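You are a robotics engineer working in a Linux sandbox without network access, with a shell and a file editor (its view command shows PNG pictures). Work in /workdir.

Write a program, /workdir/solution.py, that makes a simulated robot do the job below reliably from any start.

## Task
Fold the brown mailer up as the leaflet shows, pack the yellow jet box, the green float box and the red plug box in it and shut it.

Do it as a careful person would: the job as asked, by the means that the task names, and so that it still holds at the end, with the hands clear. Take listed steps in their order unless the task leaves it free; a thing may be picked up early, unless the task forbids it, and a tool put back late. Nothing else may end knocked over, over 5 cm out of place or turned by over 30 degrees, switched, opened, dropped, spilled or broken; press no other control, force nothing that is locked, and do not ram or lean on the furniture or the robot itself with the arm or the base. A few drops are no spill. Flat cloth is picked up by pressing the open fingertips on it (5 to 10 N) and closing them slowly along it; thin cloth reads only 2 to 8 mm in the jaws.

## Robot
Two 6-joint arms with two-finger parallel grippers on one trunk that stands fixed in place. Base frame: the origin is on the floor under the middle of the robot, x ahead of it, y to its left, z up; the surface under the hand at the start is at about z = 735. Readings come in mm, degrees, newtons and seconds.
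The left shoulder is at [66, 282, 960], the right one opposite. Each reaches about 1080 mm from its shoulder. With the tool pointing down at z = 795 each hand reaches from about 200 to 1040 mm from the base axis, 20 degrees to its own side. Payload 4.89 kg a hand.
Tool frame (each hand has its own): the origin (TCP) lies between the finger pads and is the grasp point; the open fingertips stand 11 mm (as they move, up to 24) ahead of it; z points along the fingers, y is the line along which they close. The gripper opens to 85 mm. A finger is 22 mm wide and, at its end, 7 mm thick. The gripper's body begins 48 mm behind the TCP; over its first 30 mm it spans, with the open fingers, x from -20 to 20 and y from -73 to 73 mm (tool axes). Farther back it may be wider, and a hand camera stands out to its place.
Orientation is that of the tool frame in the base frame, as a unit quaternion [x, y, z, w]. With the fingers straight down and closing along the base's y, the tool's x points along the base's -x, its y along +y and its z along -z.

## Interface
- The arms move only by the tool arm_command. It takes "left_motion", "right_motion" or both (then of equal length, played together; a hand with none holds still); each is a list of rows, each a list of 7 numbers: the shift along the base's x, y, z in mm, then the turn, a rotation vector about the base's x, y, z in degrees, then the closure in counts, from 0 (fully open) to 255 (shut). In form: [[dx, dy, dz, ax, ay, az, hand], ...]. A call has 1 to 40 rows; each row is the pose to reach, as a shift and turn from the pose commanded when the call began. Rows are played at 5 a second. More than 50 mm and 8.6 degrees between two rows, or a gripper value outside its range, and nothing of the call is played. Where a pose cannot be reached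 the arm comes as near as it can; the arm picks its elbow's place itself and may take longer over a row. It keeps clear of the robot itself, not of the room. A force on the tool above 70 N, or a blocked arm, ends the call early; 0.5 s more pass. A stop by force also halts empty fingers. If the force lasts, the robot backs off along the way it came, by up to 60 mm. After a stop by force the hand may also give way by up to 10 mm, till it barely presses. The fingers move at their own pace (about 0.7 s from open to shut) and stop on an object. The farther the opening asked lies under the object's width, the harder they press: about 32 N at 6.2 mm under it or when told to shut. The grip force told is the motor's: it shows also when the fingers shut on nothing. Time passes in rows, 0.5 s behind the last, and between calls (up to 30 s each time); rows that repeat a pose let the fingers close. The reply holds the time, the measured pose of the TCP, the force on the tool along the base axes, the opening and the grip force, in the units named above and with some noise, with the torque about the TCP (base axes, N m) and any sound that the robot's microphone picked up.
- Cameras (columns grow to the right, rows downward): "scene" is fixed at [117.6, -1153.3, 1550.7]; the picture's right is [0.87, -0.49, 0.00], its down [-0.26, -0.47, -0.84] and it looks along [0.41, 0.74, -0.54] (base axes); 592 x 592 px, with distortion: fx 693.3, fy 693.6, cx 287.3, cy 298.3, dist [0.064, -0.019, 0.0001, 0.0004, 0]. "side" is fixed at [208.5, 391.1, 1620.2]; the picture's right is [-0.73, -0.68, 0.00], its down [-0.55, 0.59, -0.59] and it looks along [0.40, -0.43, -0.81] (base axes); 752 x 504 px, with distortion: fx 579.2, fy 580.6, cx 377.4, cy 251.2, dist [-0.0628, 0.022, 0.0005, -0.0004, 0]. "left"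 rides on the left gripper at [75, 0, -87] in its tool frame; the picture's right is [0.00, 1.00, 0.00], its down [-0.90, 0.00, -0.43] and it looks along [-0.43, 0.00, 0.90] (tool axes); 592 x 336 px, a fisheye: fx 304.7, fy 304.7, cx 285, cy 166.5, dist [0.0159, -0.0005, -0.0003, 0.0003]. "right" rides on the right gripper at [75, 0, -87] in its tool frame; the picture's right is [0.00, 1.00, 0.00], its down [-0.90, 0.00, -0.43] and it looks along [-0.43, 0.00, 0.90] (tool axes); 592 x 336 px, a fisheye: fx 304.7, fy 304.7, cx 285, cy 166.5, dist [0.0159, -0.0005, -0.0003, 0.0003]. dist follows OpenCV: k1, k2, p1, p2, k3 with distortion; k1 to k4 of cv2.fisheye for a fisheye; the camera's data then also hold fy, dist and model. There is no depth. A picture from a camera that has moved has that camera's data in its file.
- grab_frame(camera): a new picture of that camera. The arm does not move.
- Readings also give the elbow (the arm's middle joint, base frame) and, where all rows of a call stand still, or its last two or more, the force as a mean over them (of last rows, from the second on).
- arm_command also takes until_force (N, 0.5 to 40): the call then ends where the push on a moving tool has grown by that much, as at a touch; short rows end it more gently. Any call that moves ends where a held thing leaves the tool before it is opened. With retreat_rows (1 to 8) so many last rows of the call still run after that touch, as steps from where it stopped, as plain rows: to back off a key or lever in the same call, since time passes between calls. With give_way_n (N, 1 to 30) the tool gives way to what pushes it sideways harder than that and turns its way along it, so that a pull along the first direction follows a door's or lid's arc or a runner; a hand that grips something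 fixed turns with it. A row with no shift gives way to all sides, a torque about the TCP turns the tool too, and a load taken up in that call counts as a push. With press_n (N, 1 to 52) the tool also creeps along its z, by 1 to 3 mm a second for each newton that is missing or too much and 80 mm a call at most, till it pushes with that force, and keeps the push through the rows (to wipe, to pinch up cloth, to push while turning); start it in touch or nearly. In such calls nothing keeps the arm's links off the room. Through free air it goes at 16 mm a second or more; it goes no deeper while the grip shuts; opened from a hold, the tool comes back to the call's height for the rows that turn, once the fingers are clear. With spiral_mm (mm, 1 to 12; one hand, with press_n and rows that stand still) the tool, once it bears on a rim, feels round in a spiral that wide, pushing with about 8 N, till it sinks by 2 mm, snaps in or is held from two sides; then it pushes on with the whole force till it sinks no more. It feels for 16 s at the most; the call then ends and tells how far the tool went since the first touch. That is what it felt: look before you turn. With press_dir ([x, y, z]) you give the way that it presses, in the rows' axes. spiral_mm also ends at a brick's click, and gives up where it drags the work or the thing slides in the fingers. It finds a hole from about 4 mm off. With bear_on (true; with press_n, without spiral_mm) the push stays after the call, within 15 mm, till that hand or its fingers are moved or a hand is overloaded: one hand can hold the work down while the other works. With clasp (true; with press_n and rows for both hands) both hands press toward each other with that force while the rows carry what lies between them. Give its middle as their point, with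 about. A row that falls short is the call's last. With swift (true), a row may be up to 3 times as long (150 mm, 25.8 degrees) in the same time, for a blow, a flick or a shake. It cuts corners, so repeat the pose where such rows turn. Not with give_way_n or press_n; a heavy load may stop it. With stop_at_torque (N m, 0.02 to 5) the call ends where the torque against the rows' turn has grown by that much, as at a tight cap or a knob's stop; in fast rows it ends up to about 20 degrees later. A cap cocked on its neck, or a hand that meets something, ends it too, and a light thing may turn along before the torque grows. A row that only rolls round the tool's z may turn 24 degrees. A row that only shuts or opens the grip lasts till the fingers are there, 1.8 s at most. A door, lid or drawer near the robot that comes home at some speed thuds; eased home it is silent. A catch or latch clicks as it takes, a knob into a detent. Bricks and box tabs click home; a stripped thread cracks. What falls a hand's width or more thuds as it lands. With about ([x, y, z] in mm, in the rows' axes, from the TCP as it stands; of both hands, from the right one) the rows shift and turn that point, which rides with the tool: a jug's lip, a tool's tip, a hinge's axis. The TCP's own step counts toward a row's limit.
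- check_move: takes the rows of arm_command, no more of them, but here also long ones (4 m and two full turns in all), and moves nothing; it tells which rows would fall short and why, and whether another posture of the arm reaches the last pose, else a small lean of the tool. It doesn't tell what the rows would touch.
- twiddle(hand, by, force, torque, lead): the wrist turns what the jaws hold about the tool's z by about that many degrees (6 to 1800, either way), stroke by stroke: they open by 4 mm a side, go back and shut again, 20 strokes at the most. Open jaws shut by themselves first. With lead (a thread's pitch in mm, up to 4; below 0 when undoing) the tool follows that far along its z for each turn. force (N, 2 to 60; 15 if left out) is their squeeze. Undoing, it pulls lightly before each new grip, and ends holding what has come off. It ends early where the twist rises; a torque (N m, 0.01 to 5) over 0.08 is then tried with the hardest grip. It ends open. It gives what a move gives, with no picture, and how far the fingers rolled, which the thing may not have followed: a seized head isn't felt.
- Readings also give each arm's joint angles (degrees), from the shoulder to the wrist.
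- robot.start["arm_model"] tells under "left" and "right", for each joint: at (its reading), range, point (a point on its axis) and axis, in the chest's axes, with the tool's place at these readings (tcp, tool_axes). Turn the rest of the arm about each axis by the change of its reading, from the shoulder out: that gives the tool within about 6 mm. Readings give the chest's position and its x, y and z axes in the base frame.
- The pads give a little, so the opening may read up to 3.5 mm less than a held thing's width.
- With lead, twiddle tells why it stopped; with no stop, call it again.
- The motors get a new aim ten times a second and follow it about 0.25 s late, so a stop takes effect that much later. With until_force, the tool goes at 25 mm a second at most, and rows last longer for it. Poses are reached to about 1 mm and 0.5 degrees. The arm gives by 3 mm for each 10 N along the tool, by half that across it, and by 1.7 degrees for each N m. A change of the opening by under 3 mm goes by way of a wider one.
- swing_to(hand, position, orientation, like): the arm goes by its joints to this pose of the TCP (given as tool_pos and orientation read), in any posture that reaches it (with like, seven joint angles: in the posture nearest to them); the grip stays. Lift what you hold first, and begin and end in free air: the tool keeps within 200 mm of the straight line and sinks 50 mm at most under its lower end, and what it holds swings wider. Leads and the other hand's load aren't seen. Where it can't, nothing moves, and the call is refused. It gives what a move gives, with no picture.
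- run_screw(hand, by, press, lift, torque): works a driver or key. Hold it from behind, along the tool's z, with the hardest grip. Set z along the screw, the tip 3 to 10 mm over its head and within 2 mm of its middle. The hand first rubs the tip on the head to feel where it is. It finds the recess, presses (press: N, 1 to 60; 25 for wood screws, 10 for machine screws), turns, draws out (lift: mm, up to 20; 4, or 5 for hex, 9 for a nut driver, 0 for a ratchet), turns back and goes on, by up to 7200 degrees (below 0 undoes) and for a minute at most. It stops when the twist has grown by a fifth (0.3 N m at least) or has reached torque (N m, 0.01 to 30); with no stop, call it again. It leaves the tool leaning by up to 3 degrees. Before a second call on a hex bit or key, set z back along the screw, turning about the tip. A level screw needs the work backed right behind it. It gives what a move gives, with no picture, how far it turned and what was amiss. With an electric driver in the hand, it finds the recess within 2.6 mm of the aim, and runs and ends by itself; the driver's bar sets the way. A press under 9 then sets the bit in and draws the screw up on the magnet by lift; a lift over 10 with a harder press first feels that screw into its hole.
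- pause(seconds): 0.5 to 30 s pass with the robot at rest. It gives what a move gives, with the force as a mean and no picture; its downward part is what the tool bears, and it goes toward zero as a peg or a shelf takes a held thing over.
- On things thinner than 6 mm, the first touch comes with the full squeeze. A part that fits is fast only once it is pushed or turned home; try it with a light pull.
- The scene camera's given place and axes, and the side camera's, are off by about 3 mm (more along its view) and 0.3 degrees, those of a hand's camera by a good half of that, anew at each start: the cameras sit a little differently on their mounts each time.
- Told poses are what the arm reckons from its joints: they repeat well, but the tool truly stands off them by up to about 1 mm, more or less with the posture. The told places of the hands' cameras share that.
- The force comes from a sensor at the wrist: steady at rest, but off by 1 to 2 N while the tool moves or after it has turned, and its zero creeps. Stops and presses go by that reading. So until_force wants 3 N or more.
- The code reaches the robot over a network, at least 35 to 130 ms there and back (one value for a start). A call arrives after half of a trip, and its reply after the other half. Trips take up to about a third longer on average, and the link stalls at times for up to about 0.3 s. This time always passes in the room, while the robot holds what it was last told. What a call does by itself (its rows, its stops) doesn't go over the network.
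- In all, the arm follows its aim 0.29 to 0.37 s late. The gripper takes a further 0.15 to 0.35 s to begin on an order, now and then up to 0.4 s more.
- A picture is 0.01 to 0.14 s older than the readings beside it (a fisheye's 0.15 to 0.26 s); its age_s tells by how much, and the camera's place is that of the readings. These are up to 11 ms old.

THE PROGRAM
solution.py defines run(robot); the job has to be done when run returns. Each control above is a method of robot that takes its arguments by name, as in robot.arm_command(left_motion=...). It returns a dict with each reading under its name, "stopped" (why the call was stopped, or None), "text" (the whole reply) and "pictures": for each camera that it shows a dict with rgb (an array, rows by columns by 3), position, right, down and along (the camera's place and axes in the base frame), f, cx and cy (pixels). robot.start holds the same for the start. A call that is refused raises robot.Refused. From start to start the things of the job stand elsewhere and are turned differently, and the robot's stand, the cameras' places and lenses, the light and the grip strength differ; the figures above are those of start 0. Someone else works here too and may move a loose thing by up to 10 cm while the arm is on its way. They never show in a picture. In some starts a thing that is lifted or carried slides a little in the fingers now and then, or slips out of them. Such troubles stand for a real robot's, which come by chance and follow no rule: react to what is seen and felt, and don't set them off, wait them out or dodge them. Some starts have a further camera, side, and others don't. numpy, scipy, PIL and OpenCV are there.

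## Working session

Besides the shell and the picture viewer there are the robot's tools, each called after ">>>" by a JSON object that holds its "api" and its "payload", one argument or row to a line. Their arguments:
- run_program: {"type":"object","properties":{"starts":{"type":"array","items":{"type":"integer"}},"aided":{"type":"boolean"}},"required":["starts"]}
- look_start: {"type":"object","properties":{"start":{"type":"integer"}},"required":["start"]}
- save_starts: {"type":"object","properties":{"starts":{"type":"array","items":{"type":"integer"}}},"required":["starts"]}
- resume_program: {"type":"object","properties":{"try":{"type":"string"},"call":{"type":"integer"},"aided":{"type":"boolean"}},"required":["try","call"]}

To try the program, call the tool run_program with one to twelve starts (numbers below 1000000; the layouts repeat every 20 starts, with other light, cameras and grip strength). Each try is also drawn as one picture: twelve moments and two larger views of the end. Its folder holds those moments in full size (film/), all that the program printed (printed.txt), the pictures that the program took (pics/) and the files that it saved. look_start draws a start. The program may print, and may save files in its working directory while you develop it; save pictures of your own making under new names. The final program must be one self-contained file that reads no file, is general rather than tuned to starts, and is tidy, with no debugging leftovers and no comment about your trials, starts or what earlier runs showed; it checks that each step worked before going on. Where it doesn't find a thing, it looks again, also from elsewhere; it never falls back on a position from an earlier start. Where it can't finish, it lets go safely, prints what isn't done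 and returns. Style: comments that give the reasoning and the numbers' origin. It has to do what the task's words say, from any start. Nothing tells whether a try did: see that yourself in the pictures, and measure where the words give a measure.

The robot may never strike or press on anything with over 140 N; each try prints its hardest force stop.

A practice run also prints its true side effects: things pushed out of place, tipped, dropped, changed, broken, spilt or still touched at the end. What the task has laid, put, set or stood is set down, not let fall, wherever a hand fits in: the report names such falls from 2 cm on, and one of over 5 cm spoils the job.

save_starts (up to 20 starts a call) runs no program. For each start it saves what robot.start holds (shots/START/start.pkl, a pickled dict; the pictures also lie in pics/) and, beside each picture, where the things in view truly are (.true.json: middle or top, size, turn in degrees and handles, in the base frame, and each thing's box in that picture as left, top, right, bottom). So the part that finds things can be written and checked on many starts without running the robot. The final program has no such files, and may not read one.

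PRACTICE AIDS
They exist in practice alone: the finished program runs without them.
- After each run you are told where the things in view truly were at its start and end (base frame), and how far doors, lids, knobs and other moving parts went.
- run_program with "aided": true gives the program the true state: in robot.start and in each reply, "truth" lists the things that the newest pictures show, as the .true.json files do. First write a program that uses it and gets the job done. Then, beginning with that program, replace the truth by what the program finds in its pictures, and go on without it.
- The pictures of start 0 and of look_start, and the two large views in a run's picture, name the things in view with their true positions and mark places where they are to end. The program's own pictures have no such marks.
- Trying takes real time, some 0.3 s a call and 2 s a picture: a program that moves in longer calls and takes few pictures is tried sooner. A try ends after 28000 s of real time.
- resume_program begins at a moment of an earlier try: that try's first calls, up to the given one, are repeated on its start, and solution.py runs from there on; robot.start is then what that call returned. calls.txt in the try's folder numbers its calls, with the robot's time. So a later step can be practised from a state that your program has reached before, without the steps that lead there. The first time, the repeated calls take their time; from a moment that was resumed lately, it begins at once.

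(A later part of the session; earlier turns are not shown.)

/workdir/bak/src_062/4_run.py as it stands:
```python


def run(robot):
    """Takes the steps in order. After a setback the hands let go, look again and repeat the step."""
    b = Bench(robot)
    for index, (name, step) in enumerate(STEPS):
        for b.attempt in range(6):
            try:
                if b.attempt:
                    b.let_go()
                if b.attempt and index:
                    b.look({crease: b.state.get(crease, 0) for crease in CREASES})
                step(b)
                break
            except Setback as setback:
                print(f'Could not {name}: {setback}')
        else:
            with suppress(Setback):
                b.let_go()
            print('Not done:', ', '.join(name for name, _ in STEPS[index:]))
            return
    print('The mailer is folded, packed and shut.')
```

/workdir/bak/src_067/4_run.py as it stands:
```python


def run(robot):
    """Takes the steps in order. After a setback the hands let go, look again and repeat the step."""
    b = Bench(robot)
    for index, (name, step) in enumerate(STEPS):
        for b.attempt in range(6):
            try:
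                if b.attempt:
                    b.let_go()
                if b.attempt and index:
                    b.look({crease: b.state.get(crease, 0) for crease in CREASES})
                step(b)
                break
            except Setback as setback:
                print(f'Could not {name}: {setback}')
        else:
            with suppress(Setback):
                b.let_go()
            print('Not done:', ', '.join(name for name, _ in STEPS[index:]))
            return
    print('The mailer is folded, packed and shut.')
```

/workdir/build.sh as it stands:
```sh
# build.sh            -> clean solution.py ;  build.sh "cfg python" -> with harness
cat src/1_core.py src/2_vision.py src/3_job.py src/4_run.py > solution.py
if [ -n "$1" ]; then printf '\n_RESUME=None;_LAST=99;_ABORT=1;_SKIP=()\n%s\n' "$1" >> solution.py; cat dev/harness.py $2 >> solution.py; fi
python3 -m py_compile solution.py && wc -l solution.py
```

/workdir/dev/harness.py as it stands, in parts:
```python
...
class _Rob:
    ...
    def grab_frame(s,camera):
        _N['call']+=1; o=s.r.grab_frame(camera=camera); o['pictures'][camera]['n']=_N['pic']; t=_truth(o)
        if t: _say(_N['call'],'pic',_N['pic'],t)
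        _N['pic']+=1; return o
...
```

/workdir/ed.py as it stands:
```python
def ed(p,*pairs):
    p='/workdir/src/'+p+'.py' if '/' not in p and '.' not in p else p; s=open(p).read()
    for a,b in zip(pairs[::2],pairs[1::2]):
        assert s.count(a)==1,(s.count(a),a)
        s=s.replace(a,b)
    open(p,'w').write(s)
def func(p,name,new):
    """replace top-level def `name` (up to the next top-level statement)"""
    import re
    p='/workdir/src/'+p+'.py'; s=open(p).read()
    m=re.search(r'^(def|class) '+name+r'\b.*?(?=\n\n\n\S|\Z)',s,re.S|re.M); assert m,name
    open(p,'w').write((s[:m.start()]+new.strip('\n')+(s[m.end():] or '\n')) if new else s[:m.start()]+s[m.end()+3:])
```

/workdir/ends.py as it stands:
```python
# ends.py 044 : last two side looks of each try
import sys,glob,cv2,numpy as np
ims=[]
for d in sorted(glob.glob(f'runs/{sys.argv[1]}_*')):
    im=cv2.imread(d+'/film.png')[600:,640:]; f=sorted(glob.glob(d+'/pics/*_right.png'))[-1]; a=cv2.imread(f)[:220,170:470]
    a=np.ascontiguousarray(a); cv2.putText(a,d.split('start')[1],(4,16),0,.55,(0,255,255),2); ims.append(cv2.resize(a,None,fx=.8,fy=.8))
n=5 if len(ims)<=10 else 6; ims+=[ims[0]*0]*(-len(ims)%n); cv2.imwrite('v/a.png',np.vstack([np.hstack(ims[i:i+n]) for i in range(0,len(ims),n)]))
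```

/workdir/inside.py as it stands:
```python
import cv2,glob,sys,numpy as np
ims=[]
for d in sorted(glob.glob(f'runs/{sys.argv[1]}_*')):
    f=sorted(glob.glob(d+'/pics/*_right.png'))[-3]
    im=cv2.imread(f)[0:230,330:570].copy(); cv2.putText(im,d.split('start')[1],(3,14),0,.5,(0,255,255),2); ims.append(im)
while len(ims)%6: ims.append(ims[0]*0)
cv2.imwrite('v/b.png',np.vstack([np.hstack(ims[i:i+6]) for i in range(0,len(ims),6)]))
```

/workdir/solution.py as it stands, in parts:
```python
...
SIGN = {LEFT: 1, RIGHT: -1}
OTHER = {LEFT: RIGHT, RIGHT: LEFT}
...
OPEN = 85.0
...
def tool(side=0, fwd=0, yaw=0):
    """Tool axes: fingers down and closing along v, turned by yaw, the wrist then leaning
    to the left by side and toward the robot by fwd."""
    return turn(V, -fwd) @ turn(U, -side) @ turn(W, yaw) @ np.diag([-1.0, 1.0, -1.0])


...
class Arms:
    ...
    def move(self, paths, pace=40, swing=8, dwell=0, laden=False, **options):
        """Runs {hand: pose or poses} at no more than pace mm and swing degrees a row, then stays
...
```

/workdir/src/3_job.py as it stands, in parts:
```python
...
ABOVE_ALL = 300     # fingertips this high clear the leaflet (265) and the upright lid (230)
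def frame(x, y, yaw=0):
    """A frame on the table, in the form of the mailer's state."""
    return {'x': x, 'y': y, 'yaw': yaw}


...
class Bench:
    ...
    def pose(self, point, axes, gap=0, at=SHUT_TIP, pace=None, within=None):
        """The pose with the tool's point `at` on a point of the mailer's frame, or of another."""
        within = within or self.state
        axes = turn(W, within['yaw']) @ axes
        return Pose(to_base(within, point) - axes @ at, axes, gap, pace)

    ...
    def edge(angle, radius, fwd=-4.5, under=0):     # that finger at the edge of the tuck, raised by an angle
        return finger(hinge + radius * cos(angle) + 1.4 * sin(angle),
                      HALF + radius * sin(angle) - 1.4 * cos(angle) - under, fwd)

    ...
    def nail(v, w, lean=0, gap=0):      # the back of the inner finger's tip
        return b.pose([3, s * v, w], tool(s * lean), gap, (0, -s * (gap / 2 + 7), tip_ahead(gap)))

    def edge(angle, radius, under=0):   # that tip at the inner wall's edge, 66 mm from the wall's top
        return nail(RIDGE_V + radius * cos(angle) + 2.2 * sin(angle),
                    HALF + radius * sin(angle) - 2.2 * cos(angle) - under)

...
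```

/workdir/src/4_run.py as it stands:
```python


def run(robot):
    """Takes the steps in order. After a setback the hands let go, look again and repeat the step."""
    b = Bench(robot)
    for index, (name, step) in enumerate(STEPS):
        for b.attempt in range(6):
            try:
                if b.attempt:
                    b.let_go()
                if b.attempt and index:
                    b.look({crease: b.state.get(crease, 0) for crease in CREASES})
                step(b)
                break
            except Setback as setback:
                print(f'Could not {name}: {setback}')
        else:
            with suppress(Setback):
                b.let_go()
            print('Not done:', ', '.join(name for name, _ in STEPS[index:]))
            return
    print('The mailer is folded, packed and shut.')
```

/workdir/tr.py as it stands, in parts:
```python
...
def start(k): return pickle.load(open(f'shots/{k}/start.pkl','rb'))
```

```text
truly, at the start (base frame, mm): brown mailer middle [545.0, -15.0, 736.0], turned -69.0 degrees; yellow jet box middle [498.0, 269.0, 743.0], turned 94.0 degrees; brown mailer inside top [548.0, -14.0, 738.0], turned -69.0 degrees; green float box middle [780.0, 346.0, 747.0], turned 125.0 degrees; red plug box middle [582.0, -302.0, 746.0], turned 124.0 degrees; brown mailer right front ear middle [505.0, -147.0, 736.0], turned to -0.0 degrees (shut 90.0, open 0.0); brown mailer right outer wall middle [589.0, -128.0, 736.0], turned to -0.0 degrees (shut 90.0, open 0.0); brown mailer right wall top middle [602.0, -161.0, 736.0], turned to 0.0 degrees (shut 90.0, open 0.0); brown mailer right inner wall middle [615.0, -194.0, 736.0], turned to 0.0 degrees (shut 90.0, open 0.0); brown mailer front wall middle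 [464.0, -46.0, 736.0], turned to 0.0 degrees (shut 90.0, open 0.0); brown mailer right back ear middle [663.0, -85.0, 736.0], turned to 0.0 degrees (shut 90.0, open 0.0); brown mailer back wall middle [625.0, 17.0, 736.0], turned to -0.0 degrees (shut 90.0, open 0.0); brown mailer left inner wall middle [474.0, 164.0, 736.0], turned to 0.0 degrees (shut 90.0, open 0.0); brown mailer left wall top middle [487.0, 131.0, 736.0], turned to 0.0 degrees (shut 90.0, open 0.0); brown mailer right lid wing middle [741.0, -47.0, 736.0], turned to 0.0 degrees (shut 90.0, open 0.0); brown mailer left back ear middle [584.0, 117.0, 736.0], turned to 0.0 degrees (shut 90.0, open 0.0)
truly, at the end (base frame, mm): brown mailer middle [528.0, 11.0, 736.0], turned -88.0 degrees; yellow jet box middle [529.0, 33.0, 746.0], turned -177.0 degrees; brown mailer inside top [532.0, 11.0, 738.0], turned -88.0 degrees; green float box middle [530.0, 42.0, 767.0], turned -177.0 degrees; red plug box middle [533.0, -21.0, 749.0], turned -178.0 degrees; brown mailer left wall top middle [525.0, 96.0, 801.0], turned to 92.8 degrees (shut 90.0, open 0.0); brown mailer right wall top middle [531.0, -75.0, 801.0], turned to 91.4 degrees (shut 90.0, open 0.0); brown mailer left outer wall middle [525.0, 99.0, 769.0], turned to 89.6 degrees (shut 90.0, open 0.0); brown mailer right outer wall middle [531.0, -78.0, 769.0], turned to 89.6 degrees (shut 90.0, open 0.0); brown mailer left lid wing middle [529.0, 88.0, 775.0], turned to 90.4 degrees (shut 90.0, open 0.0); brown mailer right lid wing middle [534.0, -66.0, 775.0], turned to 90.5 degrees (shut 90.0, open 0.0); brown mailer left inner wall middle [526.0, 92.0, 769.0], turned to 86.5 degrees (shut 90.0, open 0.0); brown mailer left front ear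 middle [495.0, 95.0, 768.0], turned to 89.5 degrees (shut 90.0, open 0.0); brown mailer right inner wall middle [531.0, -71.0, 769.0], turned to 88.0 degrees (shut 90.0, open 0.0); brown mailer right front ear middle [501.0, -75.0, 768.0], turned to 89.5 degrees (shut 90.0, open 0.0); brown mailer left back ear middle [556.0, 97.0, 768.0], turned to 89.5 degrees (shut 90.0, open 0.0)
truly, parts that move: brown mailer right front ear turns from 90 (shut) to 0 (open) degrees: -0 at the start, -74.8 to 158.4 on the way, 89.5 at the end; brown mailer right outer wall turns from 90 (shut) to 0 (open) degrees: -0 at the start, -0.1 to 90.4 on the way, 89.6 at the end; brown mailer right wall top turns from 90 (shut) to 0 (open) degrees: 0 at the start, -0.9 to 91.7 on the way, 91.4 at the end; brown mailer right inner wall turns from 90 (shut) to 0 (open) degrees: 0 at the start, 0 to 127.5 on the way, 88 at the end; brown mailer front wall turns from 90 (shut) to 0 (open) degrees: 0 at the start, 0 to 162 on the way, 90 at the end; brown mailer right back ear turns from 90 (shut) to 0 (open) degrees: 0 at the start, -71.3 to 152.4 on the way, 89.5 at the end; brown mailer back wall turns from 90 (shut) to 0 (open) degrees: -0 at the start, -0 to 161.1 on the way, 89.2 at the end; brown mailer left inner wall turns from 90 (shut) to 0 (open) degrees: 0 at the start, 0 to 109.4 on the way, 86.5 at the end
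The mailer is folded, packed and shut.

start 6013: the program ran to its end; ended at 628 s after 293 calls; force stops 0; side effects: none; picture: runs/067_start6013/film.png
truly, at the start (base frame, mm): brown mailer middle [701.0, 120.0, 736.0], turned -88.0 degrees; yellow jet box middle [756.0, 440.0, 743.0], turned -6.0 degrees; brown mailer inside top [705.0, 120.0, 738.0], turned -88.0 degrees; green float box middle [600.0, 438.0, 747.0], turned 171.0 degrees; red plug box middle [612.0, -331.0, 746.0], turned -159.0 degrees; brown mailer left inner wall middle [696.0, 312.0, 736.0], turned to 0.0 degrees (shut 90.0, open 0.0); brown mailer right front ear middle [620.0, 9.0, 736.0], turned to -0.0 degrees (shut 90.0, open 0.0); brown mailer left wall top middle [697.0, 277.0, 736.0], turned to 0.0 degrees (shut 90.0, open 0.0); brown mailer right inner wall middle [707.0, -72.0, 736.0], turned to 0.0 degrees (shut 90.0, open 0.0); brown mailer right wall top middle [706.0, -37.0, 736.0], turned to 0.0 degrees (shut 90.0, open 0.0); brown mailer left outer wall middle [698.0, 241.0, 736.0], turned to -0.0 degrees (shut 90.0, open 0.0); brown mailer left front ear middle [613.0, 226.0, 736.0], turned to -0.0 degrees (shut 90.0, open 0.0); brown mailer right outer wall middle [705.0, -1.0, 736.0], turned to -0.0 degrees (shut 90.0, open 0.0); brown mailer left back ear middle [783.0, 231.0, 736.0], turned to 0.0 degrees (shut 90.0, open 0.0); brown mailer front wall middle [615.0, 117.0, 736.0], turned to 0.0 degrees (shut 90.0, open 0.0); brown mailer right back ear middle [790.0, 14.0, 736.0], turned to 0.0 degrees (shut 90.0, open 0.0)
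truly, at the end (base frame, mm): brown mailer middle [603.0, 207.0, 736.0], turned -91.0 degrees; brown mailer inside top [607.0, 207.0, 738.0], turned -91.0 degrees; red plug box middle [607.0, 176.0, 749.0], turned 179.0 degrees; brown mailer left wall top middle [605.0, 292.0, 801.0], turned to 92.4 degrees (shut 90.0, open 0.0); brown mailer right wall top middle [601.0, 122.0, 802.0], turned to 89.8 degrees (shut 90.0, open 0.0); brown mailer left outer wall middle [605.0, 296.0, 769.0], turned to 89.6 degrees (shut 90.0, open 0.0); brown mailer left lid wing middle [606.0, 284.0, 775.0], turned to 90.6 degrees (shut 90.0, open 0.0); brown mailer right outer wall middle [601.0, 118.0, 769.0], turned to 89.6 degrees (shut 90.0, open 0.0); brown mailer left front ear middle [574.0, 293.0, 768.0], turned to 89.5 degrees (shut 90.0, open 0.0); brown mailer left inner wall middle [605.0, 288.0, 769.0], turned to 87.0 degrees (shut 90.0, open 0.0); brown mailer right lid wing middle [603.0, 130.0, 775.0], turned to 90.5 degrees (shut 90.0, open 0.0); brown mailer right front ear middle [570.0, 123.0, 768.0], turned to 89.5 degrees (shut 90.0, open 0.0); brown mailer right inner wall middle [601.0, 126.0, 770.0], turned to 89.6 degrees (shut 90.0, open 0.0); brown mailer left back ear middle [634.0, 291.0, 767.0], turned to 89.5 degrees (shut 90.0, open 0.0); brown mailer right back ear middle [630.0, 121.0, 767.0], turned to 89.5 degrees (shut 90.0, open 0.0); brown mailer lid middle [603.0, 207.0, 799.0], turned to 91.6 degrees (shut 90.0, open 0.0)
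truly, parts that move: brown mailer left inner wall turns from 90 (shut) to 0 (open) degrees: 0 at the start, 0 to 120.4 on the way, 87 at the end; brown mailer right front ear turns from 90 (shut) to 0 (open) degrees: -0 at the start, -68.3 to 159.6 on the way, 89.5 at the end; brown mailer left wall top turns from 90 (shut) to 0 (open) degrees: 0 at the start, -0.8 to 93.3 on the way, 92.4 at the end; brown mailer right inner wall turns from 90 (shut) to 0 (open) degrees: 0 at the start, 0 to 134 on the way, 89.6 at the end; brown mailer right wall top turns from 90 (shut) to 0 (open) degrees: 0 at the start, -0.8 to 92.6 on the way, 89.8 at the end; brown mailer left outer wall turns from 90 (shut) to 0 (open) degrees: -0 at the start, -0 to 90.4 on the way, 89.6 at the end; brown mailer left front ear turns from 90 (shut) to 0 (open) degrees: -0 at the start, -68.3 to 159.8 on the way, 89.5 at the end; brown mailer right outer wall turns from 90 (shut) to 0 (open) degrees: -0 at the start, -0 to 90.4 on the way, 89.6 at the end
The mailer is folded, packed and shut.

start 6015: the program ran to its end; ended at 602 s after 319 calls; force stops 0; side effects: none; picture: runs/067_start6015/film.png
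truly, at the start (base frame, mm): brown mailer middle [600.0, 39.0, 736.0], turned -88.0 degrees; yellow jet box middle [500.0, 207.0, 743.0], turned -21.0 degrees; brown mailer inside top [604.0, 40.0, 738.0], turned -88.0 degrees; green float box middle [718.0, 289.0, 747.0], turned -166.0 degrees; red plug box middle [567.0, -466.0, 746.0], turned -22.0 degrees; brown mailer left inner wall middle [594.0, 231.0, 736.0], turned to 0.0 degrees (shut 90.0, open 0.0); brown mailer left wall top middle [595.0, 196.0, 736.0], turned to 0.0 degrees (shut 90.0, open 0.0); brown mailer left outer wall middle [596.0, 160.0, 736.0], turned to -0.0 degrees (shut 90.0, open 0.0); brown mailer left back ear middle [682.0, 151.0, 736.0], turned to 0.0 degrees (shut 90.0, open 0.0); brown mailer left front ear middle [512.0, 145.0, 736.0], turned to -0.0 degrees (shut 90.0, open 0.0); brown mailer right inner wall middle [607.0, -152.0, 736.0], turned to 0.0 degrees (shut 90.0, open 0.0); brown mailer left lid wing middle [768.0, 146.0, 736.0], turned to 0.0 degrees (shut 90.0, open 0.0); brown mailer right wall top middle [606.0, -117.0, 736.0], turned to 0.0 degrees (shut 90.0, open 0.0); brown mailer right front ear middle [519.0, -72.0, 736.0], turned to -0.0 degrees (shut 90.0, open 0.0); brown mailer right outer wall middle [605.0, -81.0, 736.0], turned to -0.0 degrees (shut 90.0, open 0.0); brown mailer back wall middle [687.0, 42.0, 736.0], turned to -0.0 degrees (shut 90.0, open 0.0)
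truly, at the end (base frame, mm): brown mailer middle [520.0, -47.0, 736.0], turned -91.0 degrees; yellow jet box middle [521.0, -24.0, 746.0], turned -1.0 degrees; brown mailer inside top [524.0, -47.0, 738.0], turned -91.0 degrees; green float box middle [522.0, -17.0, 767.0], turned 179.0 degrees; red plug box middle [523.0, -78.0, 749.0], turned -1.0 degrees; brown mailer left wall top middle [521.0, 38.0, 801.0], turned to 92.5 degrees (shut 90.0, open 0.0); brown mailer right wall top middle [519.0, -133.0, 802.0], turned to 89.4 degrees (shut 90.0, open 0.0); brown mailer left outer wall middle [521.0, 41.0, 769.0], turned to 89.6 degrees (shut 90.0, open 0.0); brown mailer right outer wall middle [519.0, -136.0, 769.0], turned to 89.6 degrees (shut 90.0, open 0.0); brown mailer left lid wing middle [523.0, 29.0, 775.0], turned to 90.5 degrees (shut 90.0, open 0.0); brown mailer right lid wing middle [520.0, -124.0, 775.0], turned to 90.4 degrees (shut 90.0, open 0.0); brown mailer left front ear middle [491.0, 38.0, 768.0], turned to 89.5 degrees (shut 90.0, open 0.0); brown mailer left inner wall middle [521.0, 34.0, 769.0], turned to 86.8 degrees (shut 90.0, open 0.0); brown mailer right inner wall middle [519.0, -129.0, 770.0], turned to 90.0 degrees (shut 90.0, open 0.0); brown mailer right front ear middle [488.0, -132.0, 768.0], turned to 89.5 degrees (shut 90.0, open 0.0); brown mailer left back ear middle [551.0, 37.0, 767.0], turned to 89.5 degrees (shut 90.0, open 0.0)
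truly, parts that move: brown mailer left inner wall turns from 90 (shut) to 0 (open) degrees: 0 at the start, 0 to 133.8 on the way, 86.8 at the end; brown mailer left wall top turns from 90 (shut) to 0 (open) degrees: 0 at the start, 0 to 92.7 on the way, 92.5 at the end; brown mailer left outer wall turns from 90 (shut) to 0 (open) degrees: -0 at the start, -0 to 90.4 on the way, 89.6 at the end; brown mailer left back ear turns from 90 (shut) to 0 (open) degrees: 0 at the start, -72.2 to 154.2 on the way, 89.5 at the end; brown mailer left front ear turns from 90 (shut) to 0 (open) degrees: -0 at the start, -73.6 to 159.3 on the way, 89.5 at the end; brown mailer right inner wall turns from 90 (shut) to 0 (open) degrees: 0 at the start, 0 to 120.3 on the way, 90 at the end; brown mailer left lid wing turns from 90 (shut) to 0 (open) degrees: 0 at the start, 0 to 160.1 on the way, 90.5 at the end; brown mailer right wall top turns from 90 (shut) to 0 (open) degrees: 0 at the start, -1 to 91.4 on the way, 89.4 at the end
Could not lay the blank ready: stopped in row 8 (left hand): the held thing left the tool; the commanded pose is now the measured one
The mailer is folded, packed and shut.

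start 6002: the program ran to its end; ended at 610 s after 306 calls; force stops 0; side effects: none; picture: runs/067_start6002/film.png
truly, at the start (base frame, mm): brown mailer middle [700.0, 43.0, 736.0], turned -98.0 degrees; yellow jet box middle [862.0, 292.0, 743.0], turned 70.0 degrees; brown mailer inside top [704.0, 43.0, 738.0], turned -98.0 degrees; green float box middle [699.0, 460.0, 747.0], turned -29.0 degrees; red plug box middle [716.0, -252.0, 746.0], turned 12.0 degrees; brown mailer right inner wall middle [674.0, -147.0, 736.0], turned to 0.0 degrees (shut 90.0, open 0.0); brown mailer right wall top middle [679.0, -112.0, 736.0], turned to 0.0 degrees (shut 90.0, open 0.0); brown mailer right outer wall middle [684.0, -77.0, 736.0], turned to -0.0 degrees (shut 90.0, open 0.0); brown mailer right front ear middle [601.0, -53.0, 736.0], turned to -0.0 degrees (shut 90.0, open 0.0); brown mailer right back ear middle [770.0, -76.0, 736.0], turned to 0.0 degrees (shut 90.0, open 0.0); brown mailer front wall middle [615.0, 55.0, 736.0], turned to 0.0 degrees (shut 90.0, open 0.0); brown mailer right lid wing middle [857.0, -80.0, 736.0], turned to 0.0 degrees (shut 90.0, open 0.0); brown mailer back wall middle [786.0, 32.0, 736.0], turned to -0.0 degrees (shut 90.0, open 0.0); brown mailer left front ear middle [631.0, 163.0, 736.0], turned to -0.0 degrees (shut 90.0, open 0.0); brown mailer lid middle [870.0, 20.0, 736.0], turned to -0.0 degrees (shut 90.0, open 0.0); mailer leaflet middle [971.0, -343.0, 868.0], turned -86.0 degrees
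truly, at the end (base frame, mm): brown mailer middle [654.0, 124.0, 736.0], turned -92.0 degrees; yellow jet box middle [657.0, 145.0, 746.0], turned -2.0 degrees; brown mailer inside top [658.0, 124.0, 738.0], turned -92.0 degrees; green float box middle [657.0, 152.0, 767.0], turned -1.0 degrees; red plug box middle [656.0, 93.0, 749.0], turned -2.0 degrees; brown mailer left wall top middle [656.0, 209.0, 801.0], turned to 92.8 degrees (shut 90.0, open 0.0); brown mailer right wall top middle [651.0, 39.0, 801.0], turned to 92.6 degrees (shut 90.0, open 0.0); brown mailer left outer wall middle [656.0, 213.0, 769.0], turned to 89.6 degrees (shut 90.0, open 0.0); brown mailer left lid wing middle [657.0, 201.0, 775.0], turned to 89.9 degrees (shut 90.0, open 0.0); brown mailer right outer wall middle [651.0, 36.0, 769.0], turned to 89.6 degrees (shut 90.0, open 0.0); brown mailer left front ear middle [626.0, 210.0, 768.0], turned to 89.5 degrees (shut 90.0, open 0.0); brown mailer left inner wall middle [656.0, 205.0, 769.0], turned to 86.6 degrees (shut 90.0, open 0.0); brown mailer right lid wing middle [653.0, 47.0, 775.0], turned to 90.6 degrees (shut 90.0, open 0.0); brown mailer right front ear middle [621.0, 40.0, 768.0], turned to 89.5 degrees (shut 90.0, open 0.0); brown mailer right inner wall middle [651.0, 43.0, 769.0], turned to 86.7 degrees (shut 90.0, open 0.0); brown mailer left back ear middle [686.0, 208.0, 767.0], turned to 89.5 degrees (shut 90.0, open 0.0)
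truly, parts that move: brown mailer right inner wall turns from 90 (shut) to 0 (open) degrees: 0 at the start, 0 to 101.4 on the way, 86.7 at the end; brown mailer right wall top turns from 90 (shut) to 0 (open) degrees: 0 at the start, -0.8 to 94.6 on the way, 92.6 at the end; brown mailer right outer wall turns from 90 (shut) to 0 (open) degrees: -0 at the start, -0 to 90.4 on the way, 89.6 at the end; brown mailer right front ear turns from 90 (shut) to 0 (open) degrees: -0 at the start, -65 to 158.1 on the way, 89.5 at the end; brown mailer right back ear turns from 90 (shut) to 0 (open) degrees: 0 at the start, -72.3 to 154.1 on the way, 89.5 at the end; brown mailer front wall turns from 90 (shut) to 0 (open) degrees: 0 at the start, 0 to 159.6 on the way, 89.3 at the end; brown mailer right lid wing turns from 90 (shut) to 0 (open) degrees: 0 at the start, 0 to 160 on the way, 90.6 at the end; brown mailer back wall turns from 90 (shut) to 0 (open) degrees: -0 at the start, -0 to 161.3 on the way, 91.1 at the end
The mailer is folded, packed and shut.
```

```bash
cd /workdir; python3 ends.py 067; python3 inside.py 067
```

```text
(no output)
```

View /workdir/v/a.png

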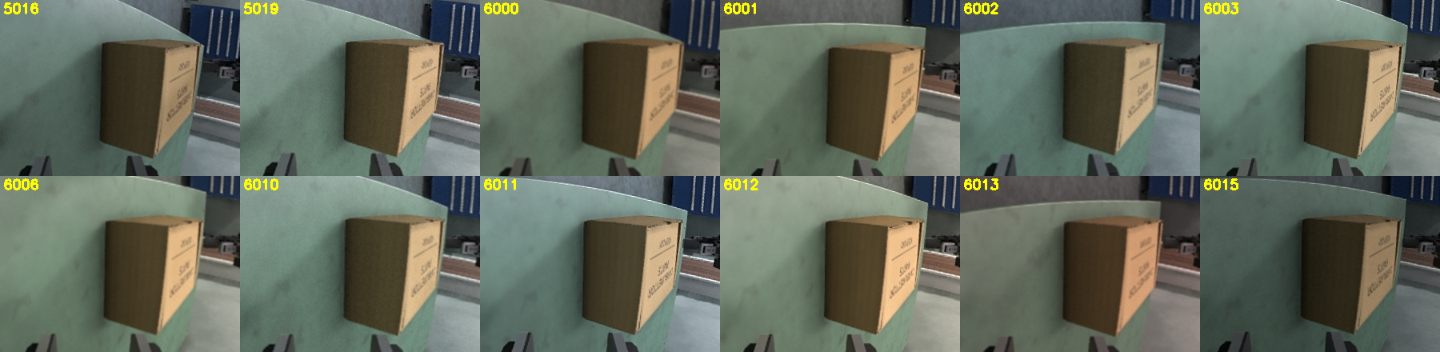

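View /workdir/v/b.png

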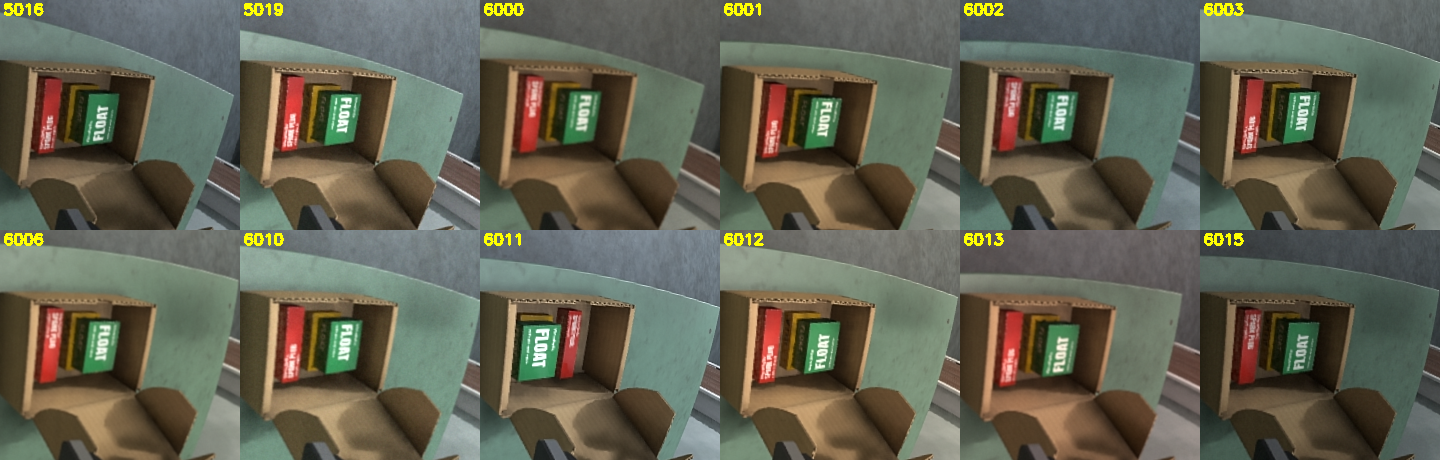

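```bash
cd /workdir && python3 - <<'EOF'
for r in ('067_start6003','067_start6011'):
    L=[l.split() for l in open(f'runs/{r}/calls.txt') if l[0].isdigit()]
    out=[];p=0
    for l in L:
        t=float(l[1]); out.append(f"{l[0]}:{'P' if 'grab' in l[3] else ''}{t-p:.1f}"+(''.join(l[4:])[:12] if len(l)>4 else '')); p=t
    print(r); print(' '.join(out[115:215] if r.endswith('03') else out[:150]))
EOF
```

```text
067_start6003
116:1.1 117:2.3 118:5.3 119:2.1 120:2.3 121:5.3 122:2.0 123:0.9 124:1.3 125:1.1 126:3.5 127:P0.1 128:P0.2 129:4.1 130:1.7 131:1.1 132:2.5 133:1.7 134:2.9 135:1.9 136:2.8 137:1.4 138:1.5 139:2.5 140:2.2 141:2.3 142:1.9 143:1.9 144:2.0 145:2.2 146:3.7 147:1.3 148:2.1 149:4.1 150:1.9 151:0.9 152:1.5 153:1.1 154:3.5 155:P0.1 156:P0.1 157:4.2 158:1.5 159:1.1 160:2.1 161:1.9 162:1.5 163:1.9 164:1.7 165:1.7 166:1.7 167:3.1 168:1.6 169:P0.2 170:P0.1 171:4.9 172:1.6 173:1.1 174:1.9 175:1.8 176:2.9 177:1.9 178:2.9 179:1.3 180:1.5 181:2.5 182:2.2 183:2.4 184:2.6 185:1.1 186:2.6 187:1.1 188:1.3 189:2.1 190:4.1 191:1.3 192:2.9 193:4.1 194:1.9 195:0.9 196:1.7 197:1.1 198:3.5 199:P0.1 200:P0.2 201:2.8 202:1.5 203:P0.1 204:1.9 205:2.3 206:1.3 207:P0.1 208:2.3 209:2.5 210:4.7 211:3.3 212:1.5 213:1.5 214:1.2 215:2.1
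067_start6011
1:1.1 2:2.8 3:P0.1 4:P0.2 5:2.6 6:P0.1 7:P0.1 8:2.6 9:2.2 10:P0.1 11:1.4 12:2.4 13:1.3 14:P0.1 15:2.4 16:2.0 17:5.4 18:2.7 19:1.6 20:1.6 21:2.0 22:4.0 23:2.1 24:P0.1 25:2.0 26:2.4 27:1.4 28:P0.1 29:2.3 30:2.0 31:7.3 32:2.9 33:1.8 34:1.6 35:1.0 36:0.9 37:1.0 38:1.0 39:1.0 40:0.9 41:1.0 42:1.0 43:1.0 44:0.9 45:1.0 46:1.0 47:1.0 48:0.9 49:1.0 50:1.0 51:1.0 52:0.9 53:1.0 54:1.0 55:1.0 56:0.9 57:1.0 58:1.0 59:1.0 60:2.1 61:1.0 62:1.0 63:0.9 64:1.0 65:1.0 66:1.0 67:1.0 68:1.0 69:0.9 70:1.0 71:1.0 72:1.0 73:0.9 74:1.0 75:1.0 76:1.0 77:0.9 78:1.0 79:1.0 80:1.0 81:0.9 82:1.0 83:1.0 84:1.0 85:0.9 86:1.4 87:1.6 88:1.0 89:4.1 90:1.0 91:2.4 92:P0.1 93:P0.1 94:2.6 95:P0.2 96:P0.1 97:2.4 98:2.1 99:P0.1 100:1.4 101:2.4 102:1.3 103:P0.2 104:2.3 105:2.2 106:2.7 107:2.8 108:1.3 109:1.6 110:2.0 111:2.0 112:2.1 113:P0.1 114:2.1 115:2.3 116:1.4 117:P0.1 118:2.4 119:2.6 120:3.0 121:2.9 122:1.8 123:1.6 124:1.9 125:3.2 126:P0.2 127:P0.1 128:3.9 129:5.5 130:1.2 131:2.8 132:P0.1 133:P0.2 134:3.8 135:4.0 136:1.2 137:2.8 138:P0.1 139:P0.1 140:4.1 141:2.1 142:1.2 143:2.8 144:P0.1 145:P0.2 146:3.8 147:P0.2 148:P0.1 149:5.6 150:P0.1
```

View /workdir/runs/067_start6011/film.png

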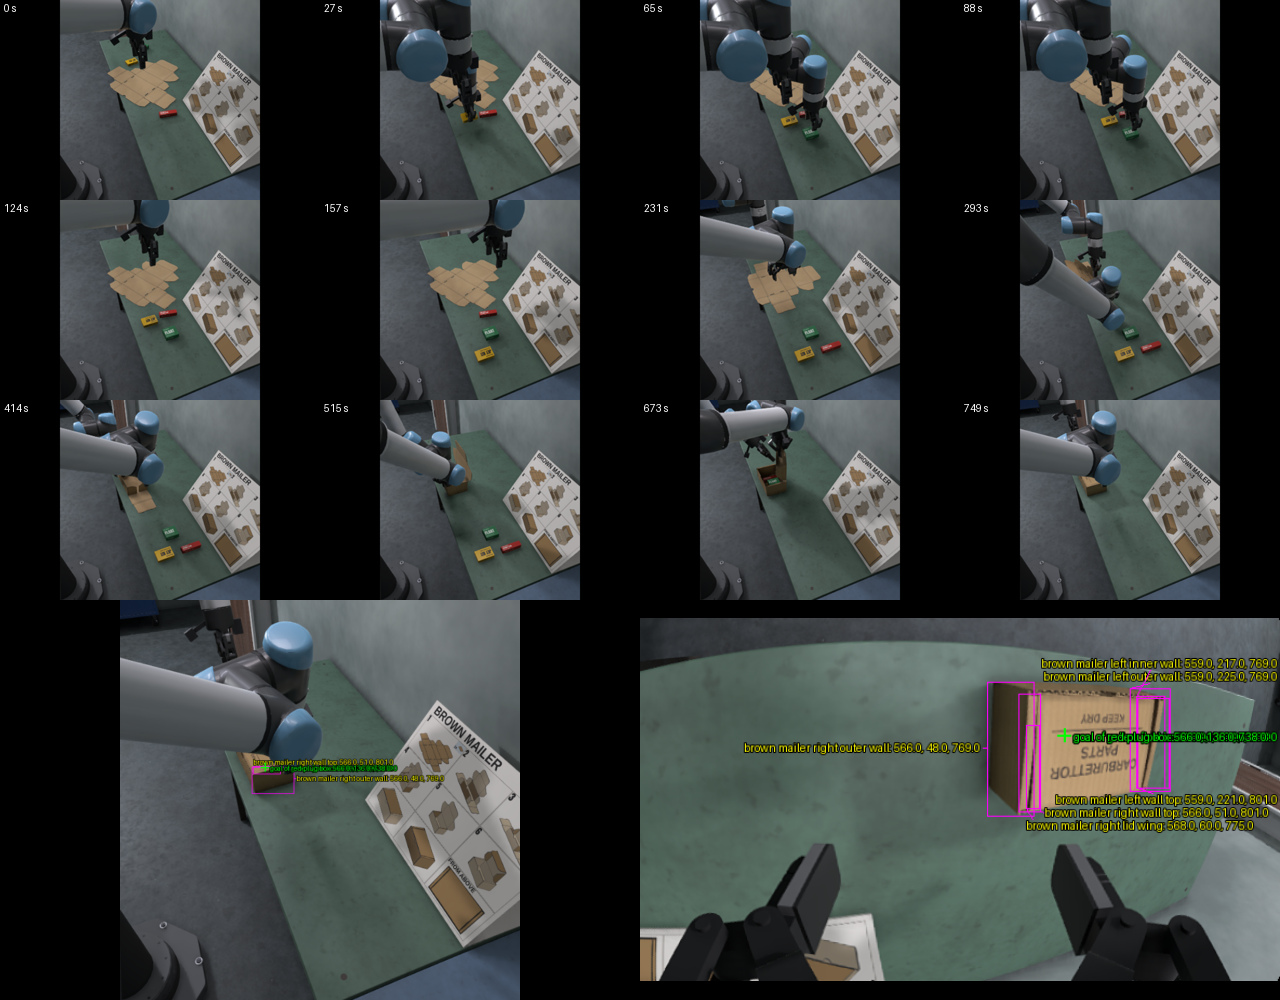

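```bash
cd /workdir && cat > dev/probe.py <<'EOF'
def run(robot):
    print('\n'.join(l for l in robot.start['text'].splitlines() if not l.startswith(('chest','left_elb','right_elb','right_joint','right_ori'))))
    for cam in ('scene','left','right'):
        o = robot.grab_frame(camera=cam)
    print([(t['name'][13:], t['now']) for t in o.get('truth', []) if 'now' in t and 'left' in t['name']], [(t['centre'], t['yaw'], t['tilt']) for t in o.get('truth', []) if t['name']=='brown mailer'])
EOF
cp dev/probe.py solution.py; cat runs/044_start1012/printed.txt
```

```text
Could not square the front wall: stopped in row 11 (left hand): the force on the tool passed its limit at 70 N (the readings are from after the stop); the commanded pose is now the measured one
The mailer is folded, packed and shut.
```

>>> {"api": "resume_program", "payload": {
  "try": "067_start6003",
  "call": 162,
  "aided": true
}}

```text
start 6003: the program ran to its end; ended at 336 s after 3 calls; force stops 1, the hardest at 70 N; side effects: parts mailer front is still touched; picture: runs/068_start6003/film.png
truly, at the start (base frame, mm): brown mailer middle [539.0, -72.0, 736.0], turned -78.0 degrees; yellow jet box middle [602.0, 192.0, 743.0], turned 32.0 degrees; brown mailer inside top [543.0, -71.0, 738.0], turned -78.0 degrees; green float box middle [760.0, 122.0, 747.0], turned 25.0 degrees; red plug box middle [495.0, -365.0, 746.0], turned -92.0 degrees; brown mailer right inner wall middle [579.0, -259.0, 736.0], turned to 0.0 degrees (shut 90.0, open 0.0); brown mailer right wall top middle [572.0, -225.0, 736.0], turned to 0.0 degrees (shut 90.0, open 0.0); brown mailer right outer wall middle [565.0, -190.0, 736.0], turned to -0.0 degrees (shut 90.0, open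 0.0); brown mailer right back ear middle [645.0, -160.0, 736.0], turned to 0.0 degrees (shut 90.0, open 0.0); brown mailer right lid wing middle [728.0, -134.0, 736.0], turned to 0.0 degrees (shut 90.0, open 0.0); brown mailer right front ear middle [479.0, -196.0, 736.0], turned to -0.0 degrees (shut 90.0, open 0.0); mailer leaflet middle [806.0, -440.0, 868.0], turned -91.0 degrees; brown mailer left inner wall middle [499.0, 116.0, 736.0], turned to 0.0 degrees (shut 90.0, open 0.0); brown mailer left wall top middle [506.0, 82.0, 736.0], turned to 0.0 degrees (shut 90.0, open 0.0); brown mailer back wall middle [624.0, -53.0, 736.0], turned to -0.0 degrees (shut 90.0, open 0.0); brown mailer left outer wall middle [514.0, 47.0, 736.0], turned to -0.0 degrees (shut 90.0, open 0.0)
truly, at the end (base frame, mm): brown mailer middle [528.0, -15.0, 737.0], turned -89.0 degrees; yellow jet box middle [667.0, 270.0, 743.0], turned 0.0 degrees; brown mailer inside top [532.0, -15.0, 738.0], turned -89.0 degrees; green float box middle [808.0, 216.0, 747.0], turned 0.0 degrees; red plug box middle [495.0, -365.0, 746.0], turned -92.0 degrees; brown mailer right front ear middle [499.0, -101.0, 768.0], turned to 89.5 degrees (shut 90.0, open 0.0); brown mailer right wall top middle [529.0, -101.0, 801.0], turned to 93.2 degrees (shut 90.0, open 0.0); brown mailer front wall middle [474.0, -16.0, 769.0], turned to 90.0 degrees (shut 90.0, open 0.0); brown mailer right inner wall middle [529.0, -97.0, 769.0], turned to 86.2 degrees (shut 90.0, open 0.0); brown mailer right outer wall middle [529.0, -104.0, 769.0], turned to 89.6 degrees (shut 90.0, open 0.0); brown mailer left inner wall middle [524.0, 177.0, 737.0], turned to 0.5 degrees (shut 90.0, open 0.0); brown mailer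 right back ear middle [561.0, -100.0, 769.0], turned to 89.4 degrees (shut 90.0, open 0.0); brown mailer left wall top middle [525.0, 141.0, 737.0], turned to 0.5 degrees (shut 90.0, open 0.0); brown mailer back wall middle [584.0, -14.0, 769.0], turned to 86.2 degrees (shut 90.0, open 0.0); brown mailer right lid wing middle [590.0, -115.0, 854.0], turned to 0.1 degrees (shut 90.0, open 0.0); brown mailer lid middle [589.0, -14.0, 854.0], turned to 0.7 degrees (shut 90.0, open 0.0)
truly, parts that move: brown mailer right inner wall turns from 90 (shut) to 0 (open) degrees: 0 at the start, 0 to 103.3 on the way, 86.2 at the end; brown mailer right wall top turns from 90 (shut) to 0 (open) degrees: 0 at the start, -0.9 to 97.3 on the way, 93.2 at the end; brown mailer right outer wall turns from 90 (shut) to 0 (open) degrees: -0 at the start, -0 to 90.4 on the way, 89.6 at the end; brown mailer right back ear turns from 90 (shut) to 0 (open) degrees: 0 at the start, -71.9 to 152.4 on the way, 89.4 at the end; brown mailer right lid wing turns from 90 (shut) to 0 (open) degrees: 0 at the start, 0 to 0.2 on the way, 0.1 at the end; brown mailer right front ear turns from 90 (shut) to 0 (open) degrees: -0 at the start, -74.8 to 159.6 on the way, 89.5 at the end; brown mailer left inner wall turns from 90 (shut) to 0 (open) degrees: 0 at the start, 0 to 0.5 on the way, 0.5 at the end; brown mailer left wall top turns from 90 (shut) to 0 (open) degrees: 0 at the start, 0 to 0.5 on the way, 0.5 at the end
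t: 335.7
left_tool_pos: [526.6, 218.2, 819.4]
left_orientation: [-0.009, 1.0, 0.001, -0.001]
left_wrist_force: [0.0, 0.8, -0.8]
left_wrist_torque: [-0.11, -0.01, -0.01]
left_opening: 20.0
left_grasp_force: 0.1
left_joint angles: [8.2, 19.0, 0.0, 120.9, 139.8, 90.1, 9.2]
right_tool_pos: [474.5, -70.5, 800.2]
right_wrist_force: [0.7, 0.9, -0.5]
right_wrist_torque: [-0.19, 0.01, 0.02]
right_opening: 2.8
right_grasp_force: 33.8
left joints allow a turn about the tool's z of: [180.0, -160.0]
stops so far: 1, the hardest at 70 N
[('left inner wall', 0.5), ('left wall top', 0.5)] [([528.0, -15.0, 737.0], -89.0, 0)]
```

>>> {"api": "resume_program", "payload": {
  "try": "067_start6011",
  "call": 35
}}

```text
start 6011: the program ran to its end; ended at 66 s after 3 calls; force stops 0; side effects: none; picture: runs/069_start6011/film.png
truly, at the start (base frame, mm): brown mailer middle [597.0, 108.0, 736.0], turned -62.0 degrees; yellow jet box middle [618.0, 336.0, 743.0], turned -170.0 degrees; brown mailer inside top [601.0, 110.0, 738.0], turned -62.0 degrees; green float box middle [745.0, 469.0, 747.0], turned 38.0 degrees; red plug box middle [660.0, -151.0, 746.0], turned -10.0 degrees; brown mailer right front ear middle [573.0, -28.0, 736.0], turned to -0.0 degrees (shut 90.0, open 0.0); brown mailer left inner wall middle [507.0, 278.0, 736.0], turned to 0.0 degrees (shut 90.0, open 0.0); brown mailer right wall top middle [671.0, -30.0, 736.0], turned to 0.0 degrees (shut 90.0, open 0.0); brown mailer right outer wall middle [654.0, 1.0, 736.0], turned to -0.0 degrees (shut 90.0, open 0.0); brown mailer right inner wall middle [687.0, -61.0, 736.0], turned to 0.0 degrees (shut 90.0, open 0.0); brown mailer front wall middle [521.0, 68.0, 736.0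], turned to 0.0 degrees (shut 90.0, open 0.0); brown mailer left wall top middle [523.0, 247.0, 736.0], turned to 0.0 degrees (shut 90.0, open 0.0); brown mailer left outer wall middle [540.0, 215.0, 736.0], turned to -0.0 degrees (shut 90.0, open 0.0); brown mailer left back ear middle [621.0, 244.0, 736.0], turned to 0.0 degrees (shut 90.0, open 0.0); brown mailer right back ear middle [723.0, 52.0, 736.0], turned to 0.0 degrees (shut 90.0, open 0.0); brown mailer left lid wing middle [701.0, 278.0, 736.0], turned to 0.0 degrees (shut 90.0, open 0.0)
truly, at the end (base frame, mm): brown mailer middle [597.0, 108.0, 736.0], turned -62.0 degrees; yellow jet box middle [561.0, -161.0, 743.0], turned 180.0 degrees; brown mailer inside top [601.0, 110.0, 738.0], turned -62.0 degrees; green float box middle [625.0, -260.0, 747.0], turned 0.0 degrees; red plug box middle [660.0, -151.0, 746.0], turned -10.0 degrees; brown mailer right inner wall middle [687.0, -61.0, 736.0], turned to 0.0 degrees (shut 90.0, open 0.0); mailer leaflet middle [865.0, -299.0, 868.0], turned -91.0 degrees; brown mailer right wall top middle [671.0, -30.0, 736.0], turned to 0.0 degrees (shut 90.0, open 0.0); brown mailer right front ear middle [573.0, -28.0, 736.0], turned to -0.0 degrees (shut 90.0, open 0.0); brown mailer right outer wall middle [654.0, 1.0, 736.0], turned to -0.0 degrees (shut 90.0, open 0.0); brown mailer right back ear middle [723.0, 52.0, 736.0], turned to 0.0 degrees (shut 90.0, open 0.0); brown mailer front wall middle [521.0, 68.0, 736.0], turned to 0.0 degrees (shut 90.0, open 0.0); brown mailer right lid wing middle [796.0, 100.0, 736.0], turned to 0.0 degrees (shut 90.0, open 0.0); brown mailer back wall middle [673.0, 149.0, 736.0], turned to -0.0 degrees (shut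 90.0, open 0.0)
truly, parts that move: brown mailer right front ear turns from 90 (shut) to 0 (open) degrees: -0 at the start, -0 to -0 on the way, -0 at the end; brown mailer left inner wall turns from 90 (shut) to 0 (open) degrees: 0 at the start, 0 to 0 on the way, 0 at the end; brown mailer right wall top turns from 90 (shut) to 0 (open) degrees: 0 at the start, 0 to 0 on the way, 0 at the end; brown mailer right outer wall turns from 90 (shut) to 0 (open) degrees: -0 at the start, -0 to -0 on the way, -0 at the end; brown mailer right inner wall turns from 90 (shut) to 0 (open) degrees: 0 at the start, 0 to 0 on the way, 0 at the end; brown mailer front wall turns from 90 (shut) to 0 (open) degrees: 0 at the start, 0 to 0 on the way, 0 at the end; brown mailer left wall top turns from 90 (shut) to 0 (open) degrees: 0 at the start, 0 to 0 on the way, 0 at the end; brown mailer left outer wall turns from 90 (shut) to 0 (open) degrees: -0 at the start, -0 to -0 on the way, -0 at the end
t: 65.8
left_tool_pos: [624.6, -259.9, 830.0]
left_orientation: [0.002, 1.0, 0.0, -0.001]
left_wrist_force: [0.2, -0.6, -0.4]
left_wrist_torque: [0.09, 0.02, 0.0]
left_opening: 57.3
left_grasp_force: 0.1
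left_joint angles: [41.6, 65.6, 0.0, 33.8, 99.3, 90.0, 41.4]
left hand out of reach, approached as far as the arm can: row 1 (row 1: the arm would meet the other arm; short by 38.0 mm and 0.0 degrees)
right_tool_pos: [499.7, -280.0, 1059.0]
right_wrist_force: [-0.9, 0.5, 0.1]
right_wrist_torque: [-0.07, -0.12, -0.03]
right_opening: 85.1
right_grasp_force: 0.1
left joints allow a turn about the tool's z of: [210.0, -130.0]
[] []
```

```bash
cd /workdir && python3 - <<'EOF'
from ed import ed
ed('3_job',
"""    b.move({hand: [nail(232, 40), nail(229, 8), edge(0, 72)]})
    # Here too the tip brushes the table, or it would ride up on the card.
""",
"""    b.move({hand: [nail(232, 40), nail(229, 6)]})
    # Here too the tip lands gently and brushes the table, or it would ride up on the card.
""",
"""    b.move({OTHER[hand]: b.pose([500, -SIGN[hand] * 280, ABOVE_ALL], tool(), OPEN, within=frame(0, 0)),
""",
"""    aside = 280 + max(-SIGN[hand] * place[1], 0)        # the other arm makes way if the place is on its side
    b.move({OTHER[hand]: b.pose([500, -SIGN[hand] * aside, ABOVE_ALL], tool(), OPEN, within=frame(0, 0)),
""")
for r in ('044_start1012',):
    L=[l.split() for l in open(f'runs/{r}/calls.txt') if l[0].isdigit()]
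    out=[];p=0
    for l in L:
        t=float(l[1]); out.append(f"{l[0]}:{'P' if 'grab' in l[3] else ''}{t-p:.1f}"+(''.join(l[4:])[:12] if len(l)>4 else '')); p=t
    print(r); print(' '.join(out[40:125]))
EOF
diff <(sed -n '/^def front_push/,/^def fold_ears/p' runs/044_start1012/solution.py) <(sed -n '/^def front_push/,/^def fold_ears/p' src/3_job.py); diff <(sed -n '/^def landing/,/^# ---/p' runs/044_start1012/solution.py) <(sed -n '/^def landing/,/^# ---/p' src/3_job.py)
```

```text
044_start1012
41:1.1 42:2.8 43:P0.1 44:P0.1 45:3.9 46:2.9 47:1.2 48:2.8 49:P0.0 50:P0.1 51:4.0 52:1.9 53:1.2 54:2.7 55:P0.1 56:P0.1 57:3.9 58:P0.1 59:P0.1 60:5.6 61:P0.1 62:P0.1 63:3.5 64:P0.1 65:P0.1 66:5.1 67:1.5 68:3.0 69:1.7 70:2.6 71:1.9 72:1.0 73:8.3 74:2.4 75:2.9 76:1.3 77:3.5 78:P0.1 79:P0.1 80:4.2 81:3.3 82:2.2 83:1.1 84:2.5 85:P0.1 86:P0.1 87:6.6 88:3.5 89:6.9 90:3.3 91:2.7 92:1.8 93:4.4 94:P0.1 95:P0.1 96:5.8 97:4.6 98:2.5 99:3.0 100:1.7 101:2.0 102:1.8 103:1.5 104:2.1 105:3.2 106:1.7 107:P0.1 108:P0.1 109:10.5 110:4.5 111:7.0 112:3.6 113:1.1 114:1.9 115:3.6 116:P0.1 117:P0.1 118:5.1 119:1.5 120:1.2 121:2.3 122:5.4 123:2.4 124:2.3 125:5.4
48c48
<     b.move({hand: [push(b, a) for a in np.linspace(138, most, 10)]}, dwell=20)
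---
>     b.move({hand: [push(b, a) for a in np.linspace(138, most, 16)]}, dwell=15)
```

```bash
cd /workdir && sh build.sh; diff bak/solution_067.py solution.py; awk 'length>118' solution.py; cp solution.py bak/solution_070.py; cp -r src bak/src_070
```

```text
1304 solution.py
725c725,726
<     b.move({OTHER[hand]: b.pose([500, -SIGN[hand] * 280, ABOVE_ALL], tool(), OPEN, within=frame(0, 0)),
---
>     aside = 280 + max(-SIGN[hand] * place[1], 0)        # the other arm makes way if the place is on its side
>     b.move({OTHER[hand]: b.pose([500, -SIGN[hand] * aside, ABOVE_ALL], tool(), OPEN, within=frame(0, 0)),
1032,1033c1033,1034
<     b.move({hand: [nail(232, 40), nail(229, 8), edge(0, 72)]})
<     # Here too the tip brushes the table, or it would ride up on the card.
---
>     b.move({hand: [nail(232, 40), nail(229, 6)]})
>     # Here too the tip lands gently and brushes the table, or it would ride up on the card.
```

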